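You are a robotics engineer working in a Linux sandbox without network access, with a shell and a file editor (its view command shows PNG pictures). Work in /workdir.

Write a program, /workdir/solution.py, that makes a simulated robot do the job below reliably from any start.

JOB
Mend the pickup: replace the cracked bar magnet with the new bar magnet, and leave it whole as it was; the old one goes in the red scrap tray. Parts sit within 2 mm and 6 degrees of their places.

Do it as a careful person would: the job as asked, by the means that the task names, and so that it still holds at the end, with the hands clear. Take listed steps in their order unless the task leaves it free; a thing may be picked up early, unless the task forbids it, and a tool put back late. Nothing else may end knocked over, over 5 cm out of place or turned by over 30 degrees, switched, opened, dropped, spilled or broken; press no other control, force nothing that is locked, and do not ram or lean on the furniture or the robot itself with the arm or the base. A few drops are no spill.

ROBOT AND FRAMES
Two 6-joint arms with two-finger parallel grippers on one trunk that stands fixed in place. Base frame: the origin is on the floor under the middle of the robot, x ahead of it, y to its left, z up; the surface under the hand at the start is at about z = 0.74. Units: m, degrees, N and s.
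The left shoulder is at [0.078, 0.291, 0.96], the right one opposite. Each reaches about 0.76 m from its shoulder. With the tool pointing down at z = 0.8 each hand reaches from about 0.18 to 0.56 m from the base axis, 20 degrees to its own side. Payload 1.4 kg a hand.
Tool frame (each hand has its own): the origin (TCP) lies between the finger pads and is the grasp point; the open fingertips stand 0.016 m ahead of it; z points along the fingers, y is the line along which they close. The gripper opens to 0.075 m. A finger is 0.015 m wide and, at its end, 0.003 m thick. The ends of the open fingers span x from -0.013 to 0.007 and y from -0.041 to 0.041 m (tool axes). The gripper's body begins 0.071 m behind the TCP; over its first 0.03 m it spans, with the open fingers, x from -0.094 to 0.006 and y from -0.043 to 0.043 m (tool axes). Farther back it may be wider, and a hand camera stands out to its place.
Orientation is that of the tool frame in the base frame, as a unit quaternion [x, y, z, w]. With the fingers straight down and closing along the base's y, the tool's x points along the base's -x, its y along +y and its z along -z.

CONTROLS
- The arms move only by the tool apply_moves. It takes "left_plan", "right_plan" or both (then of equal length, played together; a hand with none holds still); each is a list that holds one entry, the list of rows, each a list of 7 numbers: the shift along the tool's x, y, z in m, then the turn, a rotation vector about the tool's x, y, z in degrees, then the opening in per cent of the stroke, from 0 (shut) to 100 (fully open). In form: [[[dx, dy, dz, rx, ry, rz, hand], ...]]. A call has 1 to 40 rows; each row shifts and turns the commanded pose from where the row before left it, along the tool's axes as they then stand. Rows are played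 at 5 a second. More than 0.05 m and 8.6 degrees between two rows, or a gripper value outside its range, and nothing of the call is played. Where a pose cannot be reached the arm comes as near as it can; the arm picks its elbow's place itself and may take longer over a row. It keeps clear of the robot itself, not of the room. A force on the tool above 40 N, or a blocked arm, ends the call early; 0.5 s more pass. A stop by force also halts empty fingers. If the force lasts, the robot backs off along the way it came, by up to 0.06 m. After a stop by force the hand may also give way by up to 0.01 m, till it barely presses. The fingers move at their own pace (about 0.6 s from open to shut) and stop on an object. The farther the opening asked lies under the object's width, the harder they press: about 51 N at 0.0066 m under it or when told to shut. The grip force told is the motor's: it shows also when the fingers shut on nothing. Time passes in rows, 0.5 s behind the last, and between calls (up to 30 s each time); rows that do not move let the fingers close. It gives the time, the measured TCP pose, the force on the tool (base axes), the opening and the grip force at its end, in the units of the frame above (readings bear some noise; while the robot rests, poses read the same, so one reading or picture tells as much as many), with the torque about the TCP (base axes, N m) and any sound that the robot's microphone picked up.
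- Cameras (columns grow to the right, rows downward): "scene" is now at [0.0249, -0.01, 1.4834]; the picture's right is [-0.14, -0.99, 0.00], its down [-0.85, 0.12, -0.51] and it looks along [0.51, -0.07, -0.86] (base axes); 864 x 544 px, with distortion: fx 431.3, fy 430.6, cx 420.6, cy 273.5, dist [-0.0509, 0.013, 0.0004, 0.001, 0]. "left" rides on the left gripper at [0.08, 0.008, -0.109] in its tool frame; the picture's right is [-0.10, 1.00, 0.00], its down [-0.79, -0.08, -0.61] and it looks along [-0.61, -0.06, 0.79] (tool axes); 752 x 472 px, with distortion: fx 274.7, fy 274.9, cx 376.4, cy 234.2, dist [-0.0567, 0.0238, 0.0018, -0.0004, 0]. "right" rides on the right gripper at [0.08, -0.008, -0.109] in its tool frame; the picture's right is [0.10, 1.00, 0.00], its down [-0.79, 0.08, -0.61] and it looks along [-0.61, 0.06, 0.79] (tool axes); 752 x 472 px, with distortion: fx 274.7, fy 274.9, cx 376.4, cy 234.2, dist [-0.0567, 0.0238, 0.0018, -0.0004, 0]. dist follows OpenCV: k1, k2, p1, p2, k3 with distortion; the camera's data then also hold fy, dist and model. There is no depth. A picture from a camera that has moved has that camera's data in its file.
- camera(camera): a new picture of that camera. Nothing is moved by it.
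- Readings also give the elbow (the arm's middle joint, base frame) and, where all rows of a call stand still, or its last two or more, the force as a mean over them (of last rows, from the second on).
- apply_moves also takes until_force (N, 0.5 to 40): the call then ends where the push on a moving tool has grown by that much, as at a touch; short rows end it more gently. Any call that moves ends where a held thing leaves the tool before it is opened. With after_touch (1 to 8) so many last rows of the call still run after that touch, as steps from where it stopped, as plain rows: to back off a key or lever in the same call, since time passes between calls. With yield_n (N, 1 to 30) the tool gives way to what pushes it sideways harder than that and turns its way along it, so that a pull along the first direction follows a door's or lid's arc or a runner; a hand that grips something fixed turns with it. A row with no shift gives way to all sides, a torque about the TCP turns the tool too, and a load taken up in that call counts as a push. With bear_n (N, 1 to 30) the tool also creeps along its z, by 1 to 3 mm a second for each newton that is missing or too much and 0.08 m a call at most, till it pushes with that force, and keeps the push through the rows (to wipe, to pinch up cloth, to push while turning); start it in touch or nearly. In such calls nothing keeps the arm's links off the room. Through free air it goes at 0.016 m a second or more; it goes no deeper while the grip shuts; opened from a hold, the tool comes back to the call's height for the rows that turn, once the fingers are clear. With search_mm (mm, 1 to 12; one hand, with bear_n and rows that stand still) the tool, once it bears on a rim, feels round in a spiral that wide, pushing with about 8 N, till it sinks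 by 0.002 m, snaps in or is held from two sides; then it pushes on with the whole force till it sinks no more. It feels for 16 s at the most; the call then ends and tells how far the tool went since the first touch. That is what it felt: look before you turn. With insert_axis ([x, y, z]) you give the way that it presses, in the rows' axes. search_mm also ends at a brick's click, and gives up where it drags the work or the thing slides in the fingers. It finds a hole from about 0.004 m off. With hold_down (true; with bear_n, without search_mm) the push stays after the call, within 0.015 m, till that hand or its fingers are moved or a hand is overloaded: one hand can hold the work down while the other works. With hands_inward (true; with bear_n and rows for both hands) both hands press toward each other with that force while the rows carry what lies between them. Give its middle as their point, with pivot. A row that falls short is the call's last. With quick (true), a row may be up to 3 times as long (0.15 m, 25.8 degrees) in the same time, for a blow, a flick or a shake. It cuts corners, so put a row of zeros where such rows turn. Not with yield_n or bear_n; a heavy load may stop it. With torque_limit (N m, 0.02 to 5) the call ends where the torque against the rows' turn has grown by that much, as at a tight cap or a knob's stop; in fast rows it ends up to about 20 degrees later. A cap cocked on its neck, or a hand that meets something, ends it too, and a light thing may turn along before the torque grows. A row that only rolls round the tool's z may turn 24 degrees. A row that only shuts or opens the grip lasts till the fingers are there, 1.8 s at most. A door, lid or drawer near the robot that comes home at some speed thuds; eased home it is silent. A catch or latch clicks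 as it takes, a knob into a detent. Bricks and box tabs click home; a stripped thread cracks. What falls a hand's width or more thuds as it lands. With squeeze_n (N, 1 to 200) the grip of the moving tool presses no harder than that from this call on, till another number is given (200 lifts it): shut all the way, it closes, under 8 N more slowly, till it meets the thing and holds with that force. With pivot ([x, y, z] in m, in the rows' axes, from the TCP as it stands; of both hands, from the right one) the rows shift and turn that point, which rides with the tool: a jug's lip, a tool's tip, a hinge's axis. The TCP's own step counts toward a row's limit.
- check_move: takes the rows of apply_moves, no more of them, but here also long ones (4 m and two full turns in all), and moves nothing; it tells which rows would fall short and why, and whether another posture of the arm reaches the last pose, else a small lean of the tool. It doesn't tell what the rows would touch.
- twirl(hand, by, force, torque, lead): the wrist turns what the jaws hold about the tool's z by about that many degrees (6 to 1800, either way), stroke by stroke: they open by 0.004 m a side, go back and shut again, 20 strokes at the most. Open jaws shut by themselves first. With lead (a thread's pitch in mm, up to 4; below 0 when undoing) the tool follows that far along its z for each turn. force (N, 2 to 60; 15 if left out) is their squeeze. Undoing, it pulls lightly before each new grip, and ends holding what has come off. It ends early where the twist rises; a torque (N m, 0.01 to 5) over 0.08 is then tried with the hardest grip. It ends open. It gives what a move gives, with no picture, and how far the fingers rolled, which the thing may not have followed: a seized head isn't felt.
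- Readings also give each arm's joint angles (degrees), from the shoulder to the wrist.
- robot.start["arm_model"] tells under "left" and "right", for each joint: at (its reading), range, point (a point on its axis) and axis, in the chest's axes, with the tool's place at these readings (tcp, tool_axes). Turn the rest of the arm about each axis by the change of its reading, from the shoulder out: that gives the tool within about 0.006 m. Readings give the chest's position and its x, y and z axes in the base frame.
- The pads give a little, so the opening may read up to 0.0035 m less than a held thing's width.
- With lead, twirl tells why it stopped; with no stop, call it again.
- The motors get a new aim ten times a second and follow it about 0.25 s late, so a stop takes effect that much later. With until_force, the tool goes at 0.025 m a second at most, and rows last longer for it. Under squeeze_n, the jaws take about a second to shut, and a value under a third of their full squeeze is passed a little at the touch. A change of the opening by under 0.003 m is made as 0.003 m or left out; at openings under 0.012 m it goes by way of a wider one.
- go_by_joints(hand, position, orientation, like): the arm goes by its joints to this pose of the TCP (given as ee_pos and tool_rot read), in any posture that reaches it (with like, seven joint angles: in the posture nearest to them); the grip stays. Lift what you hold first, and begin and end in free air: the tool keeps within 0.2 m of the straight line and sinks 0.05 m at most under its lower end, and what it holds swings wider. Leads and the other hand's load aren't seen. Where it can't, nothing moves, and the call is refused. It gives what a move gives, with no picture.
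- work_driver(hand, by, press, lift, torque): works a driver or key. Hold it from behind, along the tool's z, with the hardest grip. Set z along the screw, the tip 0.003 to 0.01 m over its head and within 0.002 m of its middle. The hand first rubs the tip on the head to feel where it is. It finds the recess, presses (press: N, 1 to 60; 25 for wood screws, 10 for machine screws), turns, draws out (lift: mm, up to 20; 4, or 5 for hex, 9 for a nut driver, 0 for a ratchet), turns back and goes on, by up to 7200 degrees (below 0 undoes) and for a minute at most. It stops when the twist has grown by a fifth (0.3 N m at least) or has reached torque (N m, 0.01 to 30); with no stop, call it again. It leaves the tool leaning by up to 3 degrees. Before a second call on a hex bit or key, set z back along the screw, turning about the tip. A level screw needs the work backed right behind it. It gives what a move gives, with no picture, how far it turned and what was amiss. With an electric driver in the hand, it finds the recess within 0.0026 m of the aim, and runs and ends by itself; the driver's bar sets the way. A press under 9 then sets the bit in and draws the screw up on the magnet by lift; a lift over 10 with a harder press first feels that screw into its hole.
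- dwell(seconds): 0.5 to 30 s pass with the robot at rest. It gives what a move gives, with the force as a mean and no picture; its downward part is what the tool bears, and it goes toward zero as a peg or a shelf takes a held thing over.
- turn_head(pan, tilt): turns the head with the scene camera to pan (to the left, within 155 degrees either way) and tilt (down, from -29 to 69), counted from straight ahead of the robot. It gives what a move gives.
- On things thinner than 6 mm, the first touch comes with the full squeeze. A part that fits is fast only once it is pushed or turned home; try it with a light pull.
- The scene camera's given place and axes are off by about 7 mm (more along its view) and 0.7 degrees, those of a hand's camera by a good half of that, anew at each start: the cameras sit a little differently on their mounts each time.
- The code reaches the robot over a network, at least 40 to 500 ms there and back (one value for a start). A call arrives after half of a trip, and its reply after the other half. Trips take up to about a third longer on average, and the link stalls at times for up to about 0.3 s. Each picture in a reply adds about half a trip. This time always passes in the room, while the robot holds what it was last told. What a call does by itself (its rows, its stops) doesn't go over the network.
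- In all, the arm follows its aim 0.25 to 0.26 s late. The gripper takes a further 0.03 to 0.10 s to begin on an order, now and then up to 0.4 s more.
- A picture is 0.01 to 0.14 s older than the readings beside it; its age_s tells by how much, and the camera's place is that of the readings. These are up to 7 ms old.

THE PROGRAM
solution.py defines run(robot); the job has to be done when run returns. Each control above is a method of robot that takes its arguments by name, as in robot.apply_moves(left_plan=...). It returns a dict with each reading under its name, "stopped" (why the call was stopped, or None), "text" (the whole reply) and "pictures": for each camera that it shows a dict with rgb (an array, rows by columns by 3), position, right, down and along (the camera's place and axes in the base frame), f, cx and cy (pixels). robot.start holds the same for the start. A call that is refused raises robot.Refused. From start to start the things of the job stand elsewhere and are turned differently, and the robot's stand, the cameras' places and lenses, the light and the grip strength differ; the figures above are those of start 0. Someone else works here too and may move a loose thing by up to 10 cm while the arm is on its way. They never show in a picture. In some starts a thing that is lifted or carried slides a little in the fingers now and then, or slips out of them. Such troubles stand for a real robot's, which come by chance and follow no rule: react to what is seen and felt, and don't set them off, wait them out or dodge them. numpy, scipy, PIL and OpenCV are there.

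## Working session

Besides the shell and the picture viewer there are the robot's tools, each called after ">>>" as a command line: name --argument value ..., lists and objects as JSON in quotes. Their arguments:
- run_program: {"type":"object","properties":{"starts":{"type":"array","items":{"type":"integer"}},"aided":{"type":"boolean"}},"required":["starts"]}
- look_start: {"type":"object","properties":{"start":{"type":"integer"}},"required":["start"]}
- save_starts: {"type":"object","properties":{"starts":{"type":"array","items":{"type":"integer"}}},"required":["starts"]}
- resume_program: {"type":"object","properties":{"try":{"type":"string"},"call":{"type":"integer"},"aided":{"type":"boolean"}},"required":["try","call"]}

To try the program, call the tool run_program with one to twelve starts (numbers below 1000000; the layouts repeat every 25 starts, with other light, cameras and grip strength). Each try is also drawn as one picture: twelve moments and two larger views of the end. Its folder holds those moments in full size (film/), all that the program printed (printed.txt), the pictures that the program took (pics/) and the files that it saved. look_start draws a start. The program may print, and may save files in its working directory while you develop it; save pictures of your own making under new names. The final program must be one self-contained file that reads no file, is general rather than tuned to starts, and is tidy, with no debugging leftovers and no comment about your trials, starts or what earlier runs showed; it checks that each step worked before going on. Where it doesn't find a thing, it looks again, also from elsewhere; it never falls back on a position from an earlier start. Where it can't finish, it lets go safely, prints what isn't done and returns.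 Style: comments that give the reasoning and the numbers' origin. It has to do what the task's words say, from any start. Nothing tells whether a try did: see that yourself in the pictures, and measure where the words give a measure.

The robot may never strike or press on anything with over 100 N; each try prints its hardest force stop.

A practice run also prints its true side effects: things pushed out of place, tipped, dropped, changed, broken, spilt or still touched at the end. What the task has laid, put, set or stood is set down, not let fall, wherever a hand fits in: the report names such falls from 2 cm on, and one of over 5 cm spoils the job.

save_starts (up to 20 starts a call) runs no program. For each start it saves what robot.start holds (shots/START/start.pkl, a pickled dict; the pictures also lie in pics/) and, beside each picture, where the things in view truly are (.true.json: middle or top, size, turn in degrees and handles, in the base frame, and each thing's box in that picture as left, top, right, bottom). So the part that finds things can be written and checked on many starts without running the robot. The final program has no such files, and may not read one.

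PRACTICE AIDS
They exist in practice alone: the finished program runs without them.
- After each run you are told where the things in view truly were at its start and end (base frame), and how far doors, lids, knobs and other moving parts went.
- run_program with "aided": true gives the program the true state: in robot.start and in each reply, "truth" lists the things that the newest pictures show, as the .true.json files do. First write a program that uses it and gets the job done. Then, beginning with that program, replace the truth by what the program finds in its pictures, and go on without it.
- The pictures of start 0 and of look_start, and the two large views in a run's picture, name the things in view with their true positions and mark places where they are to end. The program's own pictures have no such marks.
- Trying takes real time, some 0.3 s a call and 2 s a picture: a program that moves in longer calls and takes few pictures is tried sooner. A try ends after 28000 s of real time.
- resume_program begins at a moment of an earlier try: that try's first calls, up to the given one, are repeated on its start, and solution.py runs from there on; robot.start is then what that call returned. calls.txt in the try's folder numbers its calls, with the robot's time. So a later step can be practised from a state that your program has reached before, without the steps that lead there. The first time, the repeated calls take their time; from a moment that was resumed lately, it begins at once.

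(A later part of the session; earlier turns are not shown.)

```bash
cd /workdir && sh mk.sh && wc -l src/*.py dev/hook.py && cat mk.sh && cat src/a_geom.py src/b_shapes.py src/c_pic.py
```

```text
  118 src/a_geom.py
   53 src/b_shapes.py
  161 src/c_pic.py
  227 src/d_arm.py
   85 src/e_survey.py
  166 src/f_bench.py
  331 src/g_job.py
  129 dev/hook.py
 1270 total
cd /workdir; cat src/*.py dev/hook.py > solution.py
if [ -n "$1" ]; then python3 -c "
import pickle,base64;S=pickle.load(open('runs/$1/states.pkl','rb'))
if $2 not in S:print(sorted(S))
print('_RESUME=%r;_CALL=$2;_GO_ON=${3:-0}'%base64.b64encode(S[$2]),file=open('solution.py','a'))"; fi
[ -n "$4" ] && cat $4 >> solution.py
python3 -c "import ast;ast.parse(open('solution.py').read())"
from itertools import islice

import cv2
import numpy as np
from numpy.linalg import inv, norm
from scipy.spatial import ConvexHull
from scipy.spatial.transform import Rotation

MM = 0.001
DEG = np.pi / 180
TABLE = 0.74  # height of the table top, from the task


class Trouble(Exception):
    """A step did not work out; the text says what was seen."""


# ---------------------------------------------------------------- poses (4 x 4 matrices)

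def frame(position=(0, 0, 0), turn=(0, 0, 0)):
    """The pose with this position (m) and rotation vector (rad)."""
    pose = np.eye(4)
    pose[:3, :3] = cv2.Rodrigues(np.array(turn, float))[0]
    pose[:3, 3] = position
    return pose


def twist(pose):
    """Position and rotation vector of a pose, as six numbers."""
    return np.r_[pose[:3, 3], Rotation.from_matrix(pose[:3, :3]).as_rotvec()]


def apply(pose, points):
    return points @ pose[:3, :3].T + pose[:3, 3]


def heading(pose):
    """The direction of a thing's long (x) axis, seen from above."""
    return np.arctan2(pose[1, 0], pose[0, 0])


def flat(x, y, yaw, z=TABLE):
    """The pose of a thing that lies level."""
    return frame((x, y, z), (0, 0, yaw))


def raised(pose, height):
    return frame((0, 0, height)) @ pose


def spread(x, y, z, roll, pitch, yaw):
    """How far a pose may be off along and about its own axes, from mm and degrees."""
    return np.r_[np.multiply((x, y, z), MM), np.multiply((roll, pitch, yaw), DEG)]


# ---------------------------------------------------------------- shapes (sizes in mm)

def ring(half_x, half_y, z, radius=0, at=(0, 0)):
    """A level rectangle with rounded corners, anticlockwise."""
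    arc = np.linspace(0, np.pi / 2, 1 if radius == 0 else 4 if radius < 8 else 7)
    points = np.array([(at[0] + i * (half_x - radius) + radius * np.cos(a + k * np.pi / 2),
                        at[1] + j * (half_y - radius) + radius * np.sin(a + k * np.pi / 2), z)
                       for k, (i, j) in enumerate([(1, 1), (-1, 1), (-1, -1), (1, -1)]) for a in arc])
    return points[norm(points - np.roll(points, 1, 0), axis=1) > 1e-6] * MM


def block(half_x, half_y, bottom, top, edges, radius=0, at=(0, 0)):
    """An upright piece of a shape; edges names those of its edges that show well."""
    return ring(half_x, half_y, bottom, radius, at), ring(half_x, half_y, top, radius, at), edges


def disc(radius, z, at):
    """A circle on a face: a hole or a screw head."""
    return block(radius, radius, z, z, "top", radius, at)


class Shape:
    """Convex pieces, each spanned between two rings, with points every 2 mm along their edges.

    Of a piece's edges the "top" ones show from all sides; "rim" (the same), "foot" and "side" ones show
    only on its outline, where one of the two faces that meet there is turned to the eye."""

    def __init__(self, pieces):
        self.pieces, self.solids, samples = pieces, [], []
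        for low, high, edges in pieces:
            after_low, after_high = np.roll(low, -1, 0), np.roll(high, -1, 0)
            wall = np.cross(after_low - low, high - low)
            up = np.tile([0, 0, 1.0], (len(low), 1))
            lines = {"top": zip(high, after_high, 0 * up, 0 * up), "rim": zip(high, after_high, wall, up),
                     "foot": zip(low, after_low, wall, -up), "side": zip(low, high, wall, np.roll(wall, 1, 0))}
            for a, b, face_a, face_b in (line for kind in lines if kind in edges for line in lines[kind]):
                count = max(1, int(norm(b - a) / (2 * MM)))
                samples += [(a + (b - a) * (k + 0.5) / count, (b - a) / norm(b - a), face_a, face_b)
                            for k in range(count)]
            if high[0, 2] > low[0, 2] and "hollow" not in edges:
                self.solids.append(np.unique(ConvexHull(np.r_[low, high]).equations.round(7), axis=0))
        self.points, self.along, self.face_a, self.face_b = np.reshape(samples, (-1, 4, 3)).transpose(1, 0, 2)
        self.corners = np.vstack([np.r_[low, high] for low, high, _ in pieces])
        self.size = self.corners.max(0)  # half its length, half its width, and its height

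    def hides(self, eye, points, grow):
        """Which points have a piece, grown by so much, between them and the eye."""
        hidden = np.zeros(len(points), bool)
        for planes in self.solids:
            a = planes[:, :3] @ eye + planes[:, 3] - grow
            b = points @ planes[:, :3].T + planes[:, 3] - grow
            cut = a / np.where(a == b, 1e-12, a - b)
            enter = np.where((a > 0) & (b <= 0), cut, 0).max(1)
            leave = np.where((a <= 0) & (b > 0), cut, 1).min(1)
            hidden |= (enter < leave) & ~((a > 0) & (b > 0)).any(1)
        return hidden

    def distance(self, points):
        """A lower bound, up to 0.05 m, on the distance of the nearest of these points; negative inside."""
        points = points[((points > self.corners.min(0) - 0.05) & (points < self.size + 0.05)).all(1)]
        return min((points @ p[:, :3].T + p[:, 3]).max(1).min(initial=0.05) for p in self.solids)


# All sizes were measured in hand-camera pictures. A thing's frame lies in the middle of its
# underside, with x along its length.
ENDS = (1, -1)
BOARD = [block(70, 34.8, 0, 14.8, "top foot side"), block(47, 20.8, 16, 27.4, "top foot"),
         *(disc(3.9, 15.9, (59.2 * i, 24 * j)) for i in ENDS for j in ENDS)]
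BASEPLATE = [block(40.7, 14.9, 28, 29.3, "top", 5.7),
             *(block(4.9, 11.9, 29.5, 36, "top foot side", at=(33.7 * i, 0)) for i in ENDS),  # spacers
             *(block(1.9, 1.9, 36, 43, "side", 1.9, (34.6 * i, 0)) for i in ENDS),  # pins
             *(block(4.9, 1.75, 29.5, 32.8, "top", at=(23.9 * i, 8.65 * j)) for i in ENDS for j in ENDS)]
MAGNET = Shape([block(27.65, 6.15, 0.35, 5.65, "rim foot side")])  # the outline of a 56 x 12 x 6 bar with eased edges
BOBBIN = Shape([block(40.2, 14.55, 0, 11.3, "rim foot", 13.1)])  # black, so that only its outline shows
COVER = Shape([block(43.6, 18, 0, 22, "top foot side", 6.3), *(disc(3.1, 22, (9.86 * (k - 2.5), 0)) for k in range(6))])
# The thin cover narrows in a grip, so there only its holes and its ends tell where it is.
HELD_COVER = Shape([block(43.6, 18, 0, 22, "", 6.3), *COVER.pieces[1:],
                    *(block(0, 11, 0, 22, "top foot hollow", at=(43.6 * i, 0)) for i in ENDS)])
TRAY_OUTLINE = Shape([(ring(63.8, 42.8, 0, 5.5), ring(65, 45, 22, 7.9), "rim foot side hollow")])
TRAY = Shape([*TRAY_OUTLINE.pieces, block(62, 42.3, 23.5, 23.5, "top", 6),
              *(block(0.8, 42, 0, 22, "", at=(62.8 * i, 0)) for i in ENDS),  # its walls, to keep clear of
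              *(block(62, 0.8, 0, 22, "", at=(0, 42 * i)) for i in ENDS)])
REST = Shape([block(25, 16, 0, 8, "top")])
# The leaflet is an A3 sheet that leans back on a prop; its frame lies 20 mm behind its front foot.
LEAFLET = Shape([(ring(211, 96.5, 0, at=(0, 76.5)), ring(211, 1, 261, at=(0, 133)), "top foot side")])
# The window sill overhangs the table at the height of a wrist; it is given in the frame of the fixed pickup.
SILL = Shape([block(600, 92, 211, 236, "top foot side", at=(752, 200))])
# The wrist's motor stands out from the last joint's axis, on the side away from the shoulder.
MOTOR = Shape([block(40, 33, -200, -133, "top foot side", at=(-70, 0))])

# The parts from the bottom up, as the leaflet shows them, each with the height of its seat.
LAYERS = [(MAGNET, 29.5 * MM), (BOBBIN, 36 * MM), (COVER, 28 * MM)]
# The pickup with none to all of its parts in place.
PICKUP = [Shape(BOARD + BASEPLATE + [(low + (0, 0, seat), high + (0, 0, seat), edges)
                                     for part, seat in LAYERS[:count] for low, high, edges in part.pieces])
          for count in range(4)]


def fingers(opening):
    """Both fingers in the tool frame, from their sections (z, x from, x to, thickness)."""
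    pieces = []
    for side in ENDS:
        root, bend, tip = (ring((x1 - x0) / 2, t / 2, z, at=((x0 + x1) / 2, side * (opening / MM + t + 0.6) / 2))
                           for z, x0, x1, t in [(-40, -44, 7.1, 18.8), (-12, -26.6, 7, 7.2), (16, -6.8, 6.4, 2.5)])
        pieces += [(root, bend, "side"), (bend, tip, "side top")]
    return Shape(pieces)


def whole_hand(opening):
    """The fingers with their carriers, the gripper's body, the wrist and the camera, in the tool frame."""
    edges = "top foot side"
    return Shape([*fingers(opening).pieces, block(38, opening / MM / 2 + 38, -71, -52, edges, at=(-31, 0)),
                  block(50, 43, -101, -71, edges, at=(-44, 0)), block(45, 45, -280, -101, edges, 45, (-44, 0)),
                  block(18, 24, -128, -92, edges, at=(83, 0))])


# ---------------------------------------------------------------- finding a known shape in a picture

class Picture:
    """A picture, and the pose of its camera in the base frame."""

    def __init__(self, data, pose=None):
        self.rgb = cv2.GaussianBlur(data["rgb"].astype(np.float32), (0, 0), 0.6)
        # Grain is mostly one of brightness, so differences of colour count for more at an edge.
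        self.vivid = self.rgb + 2 * (self.rgb - self.rgb.mean(2, keepdims=True))
        self.size = np.array(self.rgb.shape[1::-1])
        self.focal = np.array([data["f"], data["fy"]])
        self.centre = np.array([data["cx"], data["cy"]])
        self.dist = np.array(data["dist"], float)
        axes = Rotation.from_matrix(np.array([data["right"], data["down"], data["along"]]).T)
        self.pose = frame(data["position"], axes.as_rotvec()) if pose is None else pose
        self.in_front = []  # (shape, pose, margin) of things that may hide what is sought

    def move(self, pose):
        """The camera turned out to be at this pose; what is in front of it goes along."""
        self.in_front = [(shape, pose @ inv(self.pose) @ place, margin) for shape, place, margin in self.in_front]
        self.pose = pose

    def project(self, pose, points):
        """The pixels of points that are given in the frame pose."""
        x, y, z = apply(inv(self.pose) @ pose, points).T
        x, y = x / np.maximum(z, 0.01), y / np.maximum(z, 0.01)
        k1, k2, p1, p2, k3 = self.dist
        r = x * x + y * y
        scale = 1 + r * (k1 + r * (k2 + r * k3))
        return np.c_[x * scale + 2 * p1 * x * y + p2 * (r + 2 * x * x),
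                     y * scale + 2 * p2 * x * y + p1 * (r + 2 * y * y)] * self.focal + self.centre

    def on_level(self, pixels, z):
        """Where the rays of these pixels meet the height z, as x and y."""
        plain = (np.reshape(pixels, (-1, 1, 2)) - self.centre) / self.focal
        rays = cv2.undistortPoints(plain, np.eye(3), self.dist)[:, 0]
        rays = np.c_[rays, np.ones(len(rays))] @ self.pose[:3, :3].T
        eye = self.pose[:3, 3]
        return eye[:2] + rays[:, :2] * (z - eye[2]) / np.minimum(rays[:, 2:], -1e-3)

    def shows(self, pose, points):
        """Which points lie in the picture with nothing known in front of them."""
        pixels = self.project(pose, points)
        seen = ((pixels > 3) & (pixels < self.size - 4)).all(1)
        for shape, place, margin in self.in_front:
            back = inv(place)
            seen &= ~shape.hides((back @ self.pose)[:3, 3], apply(back @ pose, points), margin)
        return seen

    def visible_edges(self, shape, pose):
        """The points and directions of the shape's edges that this camera sees."""
        eye = (inv(pose) @ self.pose)[:3, 3]
        view = eye - shape.points
        keep = np.flatnonzero((shape.face_a * view).sum(1) * (shape.face_b * view).sum(1) <= 0)
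        keep = keep[~shape.hides(eye, shape.points[keep], -0.2 * MM)]
        keep = keep[self.shows(pose, shape.points[keep])]
        return shape.points[keep], shape.along[keep]

    def edge_normals(self, pose, points, along):
        pixels = self.project(pose, points)
        step = self.project(pose, points + 0.1 * MM * along) - pixels
        return pixels, step[:, ::-1] * (-1, 1) / (norm(step, axis=1)[:, None] + 1e-12)

    def colours(self, pixels):
        return cv2.remap(self.vivid, pixels.astype(np.float32), None, cv2.INTER_LINEAR,
                         borderMode=cv2.BORDER_REPLICATE)

    def nearest_edges(self, pixels, normals, reach):
        """For each pixel the best edge within reach along its normal, and how clear it is (0 to 1)."""
        steps = np.arange(-reach - 1.5, reach + 1.51, 0.5)
        lines = pixels[:, None] + steps[:, None] * normals[:, None]
        beside = (normals[:, ::-1] * (-1, 1))[:, None]
        profile = sum(self.colours(lines + k * beside) for k in (-1, 0, 1)) / 3
        slope = norm(profile[:, 2:] - profile[:, :-2], axis=2)
        before, here, after, steps = slope[:, :-2], slope[:, 1:-1], slope[:, 2:], steps[2:-2]
        merit = ((here >= before) & (here > after)) * np.sqrt(here) * np.exp(-(steps / reach) ** 2)
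        best = np.arange(len(pixels)), merit.argmax(1)
        a, b, c = before[best], here[best], after[best]
        offset = steps[best[1]] + 0.25 * (a - c) / np.minimum(a - 2 * b + c, -1e-6)  # top of a parabola
        clear = (merit[best] > 0) * np.clip((b - 4) / 16, 0, 1)  # grain reaches 4 grey levels a pixel
        return pixels + (clear > 0)[:, None] * offset[:, None] * normals, clear

    def fit(self, shape, pose, expected, doubt, reaches=(4, 2.5, 1.5, 1.5)):
        """Pull the shape's edges onto the picture's, held to the expected pose within its doubt.

        Returns the pose and the share of the visible edges that then lie on an edge."""
        for reach in reaches:
            points, along = self.visible_edges(shape, pose)
            if len(points) < 15:
                return pose, 0.0
            pixels, normals = self.edge_normals(pose, points, along)
            found, clear = self.nearest_edges(pixels, normals, reach)

            def misfit(trial):
                return ((self.project(trial, points) - found) * normals).sum(1)

            error = misfit(pose)
            slopes = np.array([misfit(pose @ frame(d[:3], d[3:])) - error for d in 1e-5 * np.eye(6)]).T / 1e-5
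            off, step = twist(inv(expected) @ pose), np.zeros(6)
            for _ in range(4):
                weight = clear / (1 + ((error + slopes @ step) / (0.3 * reach)) ** 2)
                step = -np.linalg.solve(slopes.T @ (slopes * weight[:, None]) + np.diag(doubt ** -2),
                                        slopes.T @ (weight * error) + off * doubt ** -2)
            pose = pose @ frame(step[:3], step[3:])
        return pose, float(np.mean(np.sqrt(clear) * np.exp(-(misfit(pose) / 0.8) ** 2)))

    def edge_maps(self):
        """How much of an edge there is near each pixel, for eight directions of its normal."""
        dx, dy = (cv2.Sobel(self.vivid, cv2.CV_32F, i, 1 - i, scale=1 / 8) for i in (1, 0))
        xx, xy, yy = (dx * dx).sum(2), (dx * dy).sum(2), (dy * dy).sum(2)
        turns = np.arange(8, dtype=np.float32) * np.float32(np.pi / 8)
        across = [np.sqrt(np.abs(c * c * xx + 2 * c * s * xy + s * s * yy))
                  for c, s in zip(np.cos(turns), np.sin(turns))]
        pure = [np.maximum(across[k] - 1.5 * across[k - 4], 0) for k in range(8)]
        return np.array([cv2.GaussianBlur(p / (p + 8), (0, 0), 1.2) for p in pure])

    def locate(self, shape, expected, doubt, guesses=60):
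        """Search for the shape within the doubt about the expected pose; returns what fit returns.

        Each guess at its pose is slid over the picture, and the best few are fitted. As the outline changes
        with the place, the later guesses are made round the best one so far."""
        points, along = self.visible_edges(shape, expected)
        if len(points) < 15:
            return expected, 0.0
        middle = points.mean(0)
        few = slice(None, None, 1 + len(points) // 150)
        points, along = points[few], along[few]
        # The shifts square to the line of sight that move the shape by one column and one row.
        sight = (inv(expected) @ self.pose)[:3, 3] - middle
        rate = (self.project(expected, middle + MM * np.eye(3)) - self.project(expected, middle[None])).T / MM
        per_pixel = inv(np.vstack([rate, sight]))[:, :2]
        half = np.clip(3 * norm(rate * doubt[:3], axis=1), 3, 70).astype(int)
        pad = 140
        if not hasattr(self, "maps"):
            self.maps = np.pad(self.edge_maps(), ((0, 0), (pad, pad), (pad, pad)), constant_values=0.1)

        def slide(guess, half_u, half_v):
            pixels, normals = self.edge_normals(expected @ guess, points, along)
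            u, v = (np.clip(pixels.round(), -60, self.size + 60).astype(int) + pad).T
            way = np.round(np.arctan2(normals[:, 1], normals[:, 0]) * 8 / np.pi).astype(int) % 8
            score = sum(self.maps[w, b - half_v:b + half_v + 1, a - half_u:a + half_u + 1]
                        for w, a, b in zip(way, u, v)) / len(u)
            shifts = np.stack(np.meshgrid(np.arange(-half_u, half_u + 1), np.arange(-half_v, half_v + 1)), -1)
            shifts = shifts @ per_pixel.T
            score = score - 0.002 * (((shifts + guess[:3, 3]) / doubt[:3]) ** 2).sum(2)
            best = np.unravel_index(score.argmax(), score.shape)
            return score[best] - 0.002 * np.sum((twist(guess) / doubt)[3:] ** 2), frame(shifts[best]) @ guess

        ranked = [slide(np.eye(4), *half)]
        for k, step in enumerate(np.random.default_rng(0).normal(size=(2 * guesses, 6)) * doubt):
            near = k >= guesses
            start = ranked[k % 5][1] if near else np.eye(4)
            if near:
                step = step * 0.5
                step[:3] = sight * (step[:3] @ sight) / (sight @ sight)
            guess = start @ frame(middle + step[:3], step[3:]) @ frame(-middle)
            ranked = sorted([*ranked, slide(guess, *np.minimum(half, 15 if near else 70))], key=lambda entry: -entry[0])
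        fits = [self.fit(shape, expected @ guess, expected, doubt) for _, guess in ranked[:2 + guesses // 15]]
        return max(fits, key=lambda f: f[1] - 0.003 * np.sum((twist(inv(expected) @ f[0]) / doubt) ** 2))
```

```bash
cd /workdir && cat src/d_arm.py src/e_survey.py
```

```text
# ---------------------------------------------------------------- one arm

WRIST = np.array([-44, 0, -166]) * MM  # where the last two joints' axes meet, in the tool frame


def tool_pose(position, yaw, lean):
    """The tool pointing down, its camera toward the robot at yaw 0, leaning toward the camera by lean."""
    return frame(position, (0, 0, yaw)) @ frame(turn=(0, np.pi - lean, 0))


class Arm:
    """Moves one arm smoothly, making up for its joints' friction, and looks through its camera."""

    # Half of each joint's dead band and play (degrees): so far its aim must lead before the tool follows.
    BAND = np.array([0.33, 0.95, 0.3, 0.2, 0.36, 0.32])
    # The least turn of each joint that is worth carrying its aim across that band.
    LEAST = np.array([0.05, 0.15, 0.15, 0.15, 0.15, 0.15])

    def __init__(self, robot, hand):
        self.robot, self.hand = robot, hand
        start = robot.start
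        model = start["arm_model"][hand]
        self.used = [k for k, axis in enumerate(model["axis"]) if norm(axis) > 0.5]  # of seven, one is a blank
        chest = np.array(start["chest axes"]).T
        self.model_angles, self.limits = (np.array(model[key])[self.used] for key in ("at", "range"))
        self.pivots = np.array(model["point"])[self.used] @ chest.T + start["chest position"]
        self.axes = np.array(model["axis"])[self.used] @ chest.T
        self.axes /= norm(self.axes, axis=1)[:, None]
        self.model_tool = frame(chest @ model["tcp"] + start["chest position"],
                                Rotation.from_matrix(chest @ np.array(model["tool_axes"]).T).as_rotvec())
        self.error = np.eye(4)  # shift, and turn about the TCP, from the read pose to the seen one
        self.read(start)
        self.aim = self.angles.copy()  # the joint angles of the commanded pose
        self.lag = np.zeros(6)  # by how much the aim leads the joints in free air
        self.slack = np.zeros(6)  # where each joint stands in its dead band, from -1 to 1
        self.grip = 100.0
        self.mount = inv(self.reading) @ Picture(start["pictures"][hand]).pose
        self.mount_match = 0.0
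        self.find_mount(start["pictures"][hand])

    def find_mount(self, data):
        """The camera sits some millimetres off its given place; the fingers in its picture tell where."""
        picture = Picture(data, self.mount)
        seen, match = picture.locate(fingers(self.opening), np.eye(4), spread(4, 4, 4, 0.4, 0.4, 0.4), 45)
        if match > self.mount_match:
            self.mount, self.mount_match = inv(seen) @ self.mount, match

    def forward(self, angles):
        """The tool's pose at these joint angles, and its Jacobian (per radian)."""
        moved, pivots, axes = np.eye(4), [], []
        for axis, pivot, angle in zip(self.axes, self.pivots, (angles - self.model_angles) * DEG):
            pivots.append(apply(moved, pivot))
            axes.append(moved[:3, :3] @ axis)
            turn = frame(turn=axis * angle)
            turn[:3, 3] = pivot - turn[:3, :3] @ pivot
            moved = moved @ turn
        pose = moved @ self.model_tool
        return pose, np.r_[np.cross(axes, pose[:3, 3] - pivots).T, np.transpose(axes)]

    def solve(self, reading, angles):
        """Joint angles near the given ones at which the tool reads so; None if out of reach."""
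        for _ in range(30):
            pose, jacobian = self.forward(angles)
            miss = np.r_[reading[:3, 3] - pose[:3, 3], twist(reading @ inv(pose))[3:]]
            if norm(miss) < 2e-5:
                return angles
            step = np.linalg.solve(jacobian.T @ jacobian + 1e-6 * np.eye(6), jacobian.T @ miss)
            angles = np.clip(angles + step / max(1, np.abs(step).max() / 0.4) / DEG, *self.limits.T)
        return None

    def reach(self, pose):
        """Joint angles for this true pose, from the elbow-up posture; None if out of reach."""
        reading = self.corrected(pose, -1)
        if norm(apply(reading, WRIST) - self.pivots[0]) > 0.62:  # more than the arm's links add up to
            return None
        return self.solve(reading, np.array([0.0, 20, 90, 60, 90, 0]))

    def motor(self, angles):
        """The pose of the wrist's motor in the tool frame; it stays behind as the tool rolls."""
        return frame((WRIST[0], 0, 0), (0, 0, -angles[5] * DEG * (self.axes[5] @ self.model_tool[:3, 2])))

    def corrected(self, pose, sign=1):
        """A read pose as it truly is, or with sign -1 a true pose as it will read."""
        error = self.error if sign > 0 else frame(*-twist(self.error).reshape(2, 3))
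        result = error @ pose
        result[:3, 3] = pose[:3, 3] + error[:3, 3]
        return result

    @property
    def pose(self):
        return self.corrected(self.reading)

    def learn_pose(self, pose, reading=None):
        """The tool was seen to be at this pose, at its present reading or at an earlier one."""
        reading = self.reading if reading is None else reading
        self.error = pose @ inv(reading)
        self.error[:3, 3] = pose[:3, 3] - reading[:3, 3]

    def read(self, reply):
        self.reply = reply
        self.opening, self.push = reply[self.hand + "_opening"], reply[self.hand + "_wrist_force"][2]
        self.reading = frame(reply[self.hand + "_ee_pos"],
                             Rotation.from_quat(reply[self.hand + "_tool_rot"]).as_rotvec())
        rounded = np.array(reply[self.hand + "_joint angles"])[self.used]
        exact = self.solve(self.reading, rounded)
        self.angles = rounded if exact is None else exact

    def play(self, aims, **options):
        """Play one row for each of these aims."""
        poses = [self.forward(angles)[0] for angles in [self.aim, *aims]]
        rows = [[*(twist(inv(a) @ b) / (1, 1, 1, DEG, DEG, DEG)).tolist(), self.grip]
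                for a, b in zip(poses, poses[1:])]
        self.read(self.robot.apply_moves(**{self.hand + "_plan": [rows]}, **options))
        self.aim = aims[-1].copy()
        if self.reply["stopped"] or "out of reach" in self.reply["text"]:
            self.aim = self.angles + self.lag  # the robot has given up the rest of the command
            raise Trouble(f"the {self.hand} arm stopped: {self.reply['stopped'] or 'out of reach'}")

    def follow(self, waypoints, contact=False):
        """Go along these joint angles, easing in and out, since an abrupt stop leaves the arm swinging.

        With contact, what the arm falls short by is put down to a touch and not to its own sag."""
        path = np.array([self.angles, *waypoints])
        poses = [self.forward(angles)[0] for angles in path]
        steps = np.array([twist(inv(a) @ b) for a, b in zip(poses, poses[1:])])
        rows = np.max([norm(steps[:, :3], axis=1) / 0.018, norm(steps[:, 3:], axis=1) / (4 * DEG),
                       np.abs(np.diff(path, axis=0)).max(1) / 4], axis=0)
        marks = np.r_[0, np.cumsum(rows + 1e-6)]
        count = int(np.clip(marks[-1] + 5, 5, 38))
        eased = marks[-1] * (1 - np.cos(np.pi * np.arange(count + 1) / count)) / 2
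        track = np.array([np.interp(eased, marks, column) for column in path.T]).T
        before, slack, aims = self.angles, self.slack, []
        for a, b in zip(track, track[1:]):
            slack = np.clip(slack + np.clip(2 * (b - a) / self.LEAST, -1, 1), -1, 1)
            aims.append(b + self.lag + (slack - self.slack) * self.BAND)
        self.play(aims + aims[-1:] * 2)
        lag = aims[-1] - track[-1] if contact else self.aim - self.angles
        within = np.clip(self.slack + (lag - self.lag) / self.BAND, -1, 1)
        moved = self.angles - before
        self.slack = np.where((np.abs(track - before).max(0) > 1) | contact, slack,
                              np.where(np.abs(moved) > 0.12, np.sign(moved), within))
        self.lag = lag

    def line(self, start, goal, angles):
        """Joint angles along the straight way between two true poses; None if it leaves the reach."""
        turn = twist(inv(start) @ goal)[3:]
        count = 1 + int(max(norm(goal[:3, 3] - start[:3, 3]) / 0.01, norm(turn) / (10 * DEG)))
        way = []
        for share in np.arange(1, count + 1) / count:
            pose = start @ frame(turn=turn * share)
            pose[:3, 3] += share * (goal[:3, 3] - start[:3, 3])
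            angles = self.solve(self.corrected(pose, -1), angles)
            if angles is None:
                return None
            way.append(angles)
        return way

    def move(self, goal, contact=False):
        way = self.line(self.pose, goal, self.angles)
        if way is None:
            raise Trouble(f"the {self.hand} arm does not reach {goal[:3, 3].round(3)}")
        self.follow(way, contact)

    def nudged(self, goal, angles):
        """Joint angles for the goal's place and heading, with the two stickiest joints left where they are."""
        goal, angles, free = self.corrected(goal, -1), angles.copy(), [0, 2, 3, 5]
        for _ in range(4):
            pose, jacobian = self.forward(angles)
            miss = np.r_[goal[:3, 3] - pose[:3, 3], twist(goal @ inv(pose))[5]]
            angles[free] += np.linalg.solve(jacobian[[0, 1, 2, 5]][:, free], miss) / DEG
        return angles

    def nudge(self, goal, contact=False):
        """A small step, which is the more exact for letting the tool tilt a little."""
        angles = self.nudged(goal, self.angles)
        self.follow([np.where(np.abs(angles - self.angles) < self.LEAST, self.angles, angles)], contact)

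    def poise(self, goal, start):
        """Go to the start pose, but with the sticky joints set for the goal, so that nudges get there."""
        angles = self.reach(goal)
        if angles is None:
            raise Trouble(f"the {self.hand} arm does not reach {goal[:3, 3].round(3)}")
        self.follow([self.nudged(start, angles)])

    def slanted(self, pose, height):
        """The pose so high up the best way down to it, which slants toward the shoulder.

        Elbow and wrist stray together by some millimetres, but along this line, so it decides only when
        the tool gets there and not where."""
        out = pose[:2, 3] - self.pivots[0, :2]
        return frame(height * np.r_[0.45 * out / norm(out), 1]) @ pose

    def sink(self, goal, entry, depth):
        """Go down until something bears the hand, at most by depth past the goal.

        The way slants until it is past the height entry over the goal. In free air the force reading
        wavers by 2 N; a stretched arm is too soft to press much harder, but stays behind its aim."""
        free = self.push
        for aim in np.arange(entry - 5 * MM, -depth - 12 * MM, -4.5 * MM):
            before = self.pose[2, 3] - goal[2, 3]
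            inside = before < entry - 1.5 * MM
            self.nudge(raised(goal, aim) if inside else self.slanted(raised(goal, entry), aim - entry), contact=True)
            height = self.pose[2, 3] - goal[2, 3]
            if self.push - free > 5.5 or (height - aim > 7 * MM and before - height < 1.5 * MM):
                return
        raise Trouble(f"the {self.hand} hand felt nothing under it")

    def bear(self, force, **options):
        """Let the robot push straight down with this force (N), for 4 s."""
        self.play([self.aim] * 20, bear_n=force, insert_axis=(-self.reading[2, :3]).tolist(), **options)
        self.aim = self.angles + self.lag  # once the push is taken off again, its own aim is back here

    def relax(self):
        """Stop pressing: aim at where the hand is."""
        self.follow([self.angles], contact=True)

    def set_opening(self, opening, **options):
        self.grip = float(np.clip(100 * opening / 0.075, 0, 100))
        self.play([self.aim], **options)

    def look(self):
        """A picture from the hand's camera, in which the fingers are known to be in the way."""
        picture = Picture(self.robot.camera(camera=self.hand)["pictures"][self.hand], self.pose @ self.mount)
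        picture.in_front = [(fingers(self.opening), self.pose, 0.8 * MM)]
        return picture


# ---------------------------------------------------------------- the table, seen from the head

class Survey:
    """A head-camera picture, sorted by colour and searched for things that lie on the table."""

    CELL = 2 * MM
    ORIGIN = np.array([0.05, -0.6])  # the map covers all that the arms can reach
    SIZE = (450, 650)

    def __init__(self, picture):
        self.picture = picture
        red, green, blue = cv2.split(cv2.GaussianBlur(picture.rgb, (0, 0), 0.7) + 4)
        warmth, light = np.log(2 * red / (green + blue)), red + green + blue
        # The teal table top fills most of the space before the robot; other colours are taken against it.
        ahead = picture.project(np.eye(4), np.mgrid[0.35:0.6:0.01, -0.25:0.25:0.01, TABLE:1].reshape(3, -1).T)
        ahead = tuple(np.clip(ahead, 0, picture.size - 1).astype(int).T[::-1])
        warmth = warmth - np.percentile(warmth[ahead], 30)
        light = light / np.median(light[ahead][warmth[ahead] < 0.1])
        self.bare = (warmth < 0.15) & (light > 0.3) & (light < 1.7)  # grey lies at 0.3 and wood at 0.8
        top = cv2.convexHull(cv2.findNonZero(self.largest(self.bare).astype(np.uint8)))
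        self.top = cv2.fillConvexPoly(np.zeros(light.shape, np.uint8), top, 1) > 0
        self.other = self.top & ~self.bare
        self.red = self.other & (warmth > 0.55) & (green < 1.3 * blue)
        self.pale = self.other & ~self.red & (light > 0.9)
        self.dark = self.other & (light < 0.9)
        self.dull = self.other & ~self.red
        self.unclaimed = np.ones(light.shape, bool)

    @staticmethod
    def largest(mask):
        mask = cv2.morphologyEx(mask.astype(np.uint8), cv2.MORPH_OPEN, np.ones((5, 5)))
        _, labels, stats, _ = cv2.connectedComponentsWithStats(mask, connectivity=4)
        return labels == 1 + stats[1:, cv2.CC_STAT_AREA].argmax()

    def from_above(self, mask, height=0.0):
        """A mask of the picture as a map (rows along x, columns along y) at a height over the table."""
        cells = np.indices(self.SIZE).reshape(2, -1).T * self.CELL + self.ORIGIN
        pixels = self.picture.project(np.eye(4), np.c_[cells, np.full(len(cells), TABLE + height)])
        return cv2.remap(mask.astype(np.float32), pixels.reshape(*self.SIZE, 2).astype(np.float32), None,
                         cv2.INTER_LINEAR)

    def patches(self, mask, half_x, half_y, height, count):
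        """The poses at which an oblong of this size is best filled by the mask, with bare table round it."""
        filled, bare = self.from_above(mask & self.unclaimed, height), self.from_above(self.bare, height)
        reach = int((np.hypot(half_x, half_y) + 0.02) / self.CELL)
        x, y = np.mgrid[-reach:reach + 1, -reach:reach + 1] * self.CELL
        best, yaws = np.zeros(self.SIZE), np.zeros(self.SIZE)
        for yaw in np.arange(-180, 0, 6) * DEG:
            out = np.maximum(np.abs(x * np.cos(yaw) + y * np.sin(yaw)) - half_x,
                             np.abs(y * np.cos(yaw) - x * np.sin(yaw)) - half_y)
            inside, around = out < 0, (out > 0.004) & (out < 0.014)
            score = (cv2.filter2D(filled, -1, inside / inside.sum())
                     * (0.2 + 0.8 * cv2.filter2D(bare, -1, around / around.sum())))
            yaws[score > best] = yaw
            best = np.maximum(best, score)
        found = []
        while len(found) < count and best.max() > 0.25:
            cell = np.unravel_index(best.argmax(), self.SIZE)
            found.append((flat(*(self.ORIGIN + np.multiply(cell, self.CELL)), yaws[cell]), best.max()))
            cv2.circle(best, (int(cell[1]), int(cell[0])), int(half_x / self.CELL), 0, -1)
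        return found

    def find(self, shape, mask, least=0.55):
        """The pose of the thing of this shape and colour, or None; its pixels then count as taken."""
        half_x, half_y, height = shape.size
        doubt = spread(8, 6, 0.5, 0.2, 0.2, 4)
        if shape is LEAFLET:  # only the strip along its front foot lies near the table
            half_y, height, doubt = 0.02, 0, spread(12, 12, 5, 0.4, 0.4, 2)
        best, best_merit = None, 0
        for pose, fill in self.patches(mask, half_x, half_y, min(height, 0.03) / 2, 3):
            if pose[:2, 1] @ pose[:2, 3] < 0:  # y is to point away from the robot
                pose = pose @ frame(turn=(0, 0, np.pi))
            pose, match = self.picture.locate(shape, pose, doubt, 30)
            if match > least and match * fill > best_merit:
                best, best_merit = flat(*pose[:2, 3], heading(pose)), match * fill
        if best is not None:
            self.claim(shape, best)
        return best

    def claim(self, shape, pose):
        outline = cv2.convexHull(self.picture.project(pose, shape.corners).round().astype(np.int32))
        taken = cv2.fillConvexPoly(np.zeros(self.bare.shape, np.uint8), outline, 1)
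        self.unclaimed &= cv2.dilate(taken, np.ones((3, 3))) == 0
```

```bash
cd /workdir && cat src/f_bench.py
```

```text
# ---------------------------------------------------------------- what is where, and how to get at it

CRACKED, NEW = "cracked magnet", "new magnet"
SHAPES = {"leaflet": LEAFLET, "tray": TRAY, "rest": REST, "sill": SILL, 
          "cover": COVER, "bobbin": BOBBIN, CRACKED: MAGNET, NEW: MAGNET}


class Grasp:
    """One way to hold a part: with which arm, and the tool's pose in the part's frame."""

    # How high over a part's underside the fingertips stay: they go right down for the thin magnet,
    # and for the bobbin, so as to hold both its flanges.
    TIPS = {MAGNET: 0.7 * MM, BOBBIN: 0.7 * MM, COVER: 9 * MM}

    def __init__(self, arm, shape, quarter, lean):
        self.arm, self.shape, self.lean, self.by_ends = arm, shape, lean, quarter % 2 == 1
        # A fingertip's lowest corner lies 16 mm ahead of the TCP and 6.4 mm toward the camera.
        height = self.TIPS[shape] + 16 * MM * np.cos(lean) + 6.4 * MM * np.sin(lean)
        self.pose = frame(turn=(0, 0, quarter * np.pi / 2)) @ tool_pose((-10 * MM * np.sin(lean), 0, height), 0, lean)
        self.looks = HELD_COVER if shape is COVER else shape
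        self.width = 2 * shape.size[0 if self.by_ends else 1]
        # Round the magnet the fingers open only so far that their tips stay over the 30 mm baseplate.
        self.opening = self.width + (9 if shape is MAGNET else 14) * MM
        # Flat pads leave a part free only to slide along them and to turn about their common axis.
        self.free = np.array((0, 1, 1, 1, 0, 0) if self.by_ends else (1, 0, 1, 0, 1, 0))
        self.slide = np.where(self.free, spread(*[1.5] * 6), spread(0.25, 0.25, 0.25, 0.4, 0.4, 0.4))
        self.outline = whole_hand(self.opening).points[::4]


class Bench:
    """The places of all things, and plans to move a part among them."""

    def __init__(self, arms):
        self.arms = arms
        self.place = {}
        self.seated = [CRACKED, "bobbin", "cover"]  # the parts in the pickup, from the bottom up
        self.room = None  # a map of how far the bare table reaches round each spot
        self.grasps = {shape: [Grasp(arm, shape, quarter, lean * DEG) for arm in arms
                               for quarter in range(0, 4, 1 if shape is MAGNET else 2) for lean in range(10, 46, 5)]
                       for shape, _ in LAYERS}

    def shape(self, name):
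        return PICKUP[len(self.seated)] if name == "pickup" else SHAPES[name]

    def seat(self, name):
        return raised(self.place["pickup"], dict(LAYERS)[SHAPES[name]])

    def in_tray(self, pose):
        return bool((np.abs((inv(self.place["tray"]) @ pose)[:2, 3]) < TRAY.size[:2]).all())

    def over_pickup(self, pose):
        return bool((np.abs((inv(self.place["pickup"]) @ pose)[:2, 3]) < PICKUP[0].size[:2]).all())

    def others(self, *names):
        """The shape and pose of each thing but the named ones; seated parts count with the pickup."""
        return [(self.shape(name), pose) for name, pose in self.place.items()
                if name not in names and name not in self.seated]

    def gap(self, points, *names):
        """The least distance of these points from the things but the named ones."""
        return min(shape.distance(apply(inv(pose), points)) for shape, pose in self.others(*names))

    def effort(self, name, grasp, pose):
        """How awkward it is to take or leave the part at this pose; infinite if it cannot be done."""
        tool = pose @ grasp.pose
        angles = grasp.arm.reach(tool)
        nested = self.over_pickup(pose)
        if angles is None or (nested and grasp.by_ends):
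            return np.inf
        spare = np.abs(grasp.arm.limits - angles[:, None]).min()
        outline = apply(tool, grasp.outline)
        motor = apply(tool @ grasp.arm.motor(angles), MOTOR.points[::4])
        gap = min(self.gap(outline[outline[:, 2] > pose[2, 3] + 4 * MM], name, "pickup" if nested else name),
                  # The wrist also has to get there from above, and its place is known half as well.
                  self.gap(np.r_[motor, motor + (0, 0, 0.05)], name) / 2)
        # The hand's seen pose may yet differ by some degrees and millimetres from the planned one.
        if spare < 8 or angles[2] < 33 or gap < 3 * MM:
            return np.inf
        # An elbow that is bent by less than 55 degrees moves the hand unevenly.
        return (max(grasp.lean / DEG / 10, grasp.lean / DEG / 3 - 7) + max(0, 55 - angles[2]) / 4 + max(0, 20 - spare) / 4
                + max(0, 0.02 - gap) / (3 * MM) + 3 * grasp.by_ends)

    def options(self, name, poses, grasps=None):
        """For each grasp that serves at one of these poses: the least effort, and that pose; easiest first."""
        found = {}
        for grasp in self.grasps[SHAPES[name]] if grasps is None else grasps:
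            effort, pose = min(((self.effort(name, grasp, pose), pose) for pose in poses), key=lambda e: e[0])
            if effort < np.inf:
                found[grasp] = effort, pose
        return dict(sorted(found.items(), key=lambda item: item[1][0]))

    def free_spots(self, name, near, yaw, apart=10):
        """Poses on the table that leave room for the fingers round the part, the nearest first.

        They lie so many cells of the map apart."""
        shape = SHAPES[name]
        rim = apply(frame(turn=(0, 0, yaw)), ring(*shape.size[:2] / MM, 3, shape.size[1] / MM))
        rim = np.r_[rim, (rim + np.roll(rim, 1, 0)) / 2]
        cells = np.argwhere(self.room[::apart, ::apart] > 0.036) * apart * Survey.CELL + Survey.ORIGIN
        for x, y in cells[norm(cells - near, axis=1).argsort()]:
            points = rim + (x, y, TABLE)
            room = self.room[tuple(((points[:, :2] - Survey.ORIGIN) / Survey.CELL).astype(int).T)]
            if room.min() > 0.03 and self.gap(points, name) > (0.028 if shape is MAGNET else 0.035):
                yield flat(x, y, yaw)

    def plan(self, name, target, held=None):
        """The grasp and the goal for moving a part to the "pickup", the "tray" or the "table".

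        Where no grasp serves well at both ends, the goal is a spot on the table from which one does."""
        pose = self.place[name]
        takes = {held: (0, pose)} if held else self.options(name, [pose])
        if target == "pickup":  # only the magnet is the same either way round
            goals = [self.seat(name) @ frame(turn=(0, 0, a)) for a in ((0, np.pi) if name == NEW else (0,))]
        elif target == "tray":
            goals = [raised(self.place["tray"], 4 * MM) @ frame(turn=(0, 0, a)) for a in np.arange(8) * np.pi / 4]
        else:  # toward the arm's own side, so that the middle stays free for passing things between the hands
            near = pose[:2, 3] + (-0.08, 0.12 if all(g.arm.hand == "left" for g in list(takes)[:1]) else -0.12)
            goals = list(islice((spot for spot in self.free_spots(name, near, heading(pose))
                                 if any(self.effort(name, grasp, spot) < 5 for grasp in takes)), 6))
        leaves = self.options(name, goals) if goals else {}
        plans = [(takes[grasp][0] + leaves[grasp][0], grasp, leaves[grasp][1]) for grasp in takes if grasp in leaves]
        if not any(effort < 9 for effort, _, _ in plans):
            plans += self.relays(name, takes, leaves)
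        if not plans:
            raise Trouble(f"neither hand can bring the {name} to the {target}")
        return min(plans, key=lambda plan: plan[0])[1:]

    def relays(self, name, takes, leaves):
        """Plans that lay the part down on the way, where both arms reach well, to take it anew."""
        takes, leaves = ({grasp: options[grasp][0] for grasp in list(options)[:8]} for options in (takes, leaves))
        plans = []
        for yaw in np.arange(8) * np.pi / 4:
            for spot in islice(self.free_spots(name, np.array([0.38, 0.0]), yaw, 15), 12):
                there = self.options(name, [spot], [*takes, *leaves])
                onward = min((leaves[grasp] + there[grasp][0] for grasp in leaves if grasp in there), default=None)
                plans += [(takes[grasp] + there[grasp][0] + onward, grasp, spot)
                          for grasp in takes if grasp in there and onward is not None]
        return plans

    def route(self, arm, goal, outline, *names):
        """The ways up, across and down to the goal, as low as the things in between allow.

        The way across may bow toward the robot, to keep the wrist off the sill."""
        best, widest = None, 2 * MM
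        for height in np.arange(0.02, 0.2, 0.01):
            start, end = (raised(pose, max(0, TABLE + height - apply(pose, outline)[:, 2].min()))
                          for pose in (arm.pose, goal))
            up, last = arm.line(arm.pose, start, arm.angles), arm.reach(end)
            down = None if up is None or last is None else arm.line(end, goal, last)
            if down is None:
                continue
            straight = np.linspace(up[-1], last, 4 + int(np.abs(last - up[-1]).max() / 2))
            bow = np.sin(np.linspace(0, np.pi, len(straight)))[:, None] * (0, -5, 8, -3, 0, 0)
            for across in (straight, straight + bow):
                swept = np.vstack([apply(arm.corrected(arm.forward(angles)[0]),
                                         np.r_[outline, apply(arm.motor(angles), MOTOR.points[::4])])
                                   for angles in across])
                gap = min(swept[:, 2].min() - TABLE, self.gap(swept[swept[:, 2] < TABLE + 0.3], *names))
                if gap > widest:
                    best, widest = [way for way in (up, across, down) if len(way) > 1], gap + 0.5 * MM
                if gap > 0.015:  # on its way the arm strays by up to about a centimetre
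                    return best
        if best is None:
            raise Trouble(f"there is no clear way for the {arm.hand} hand")
        return best
```

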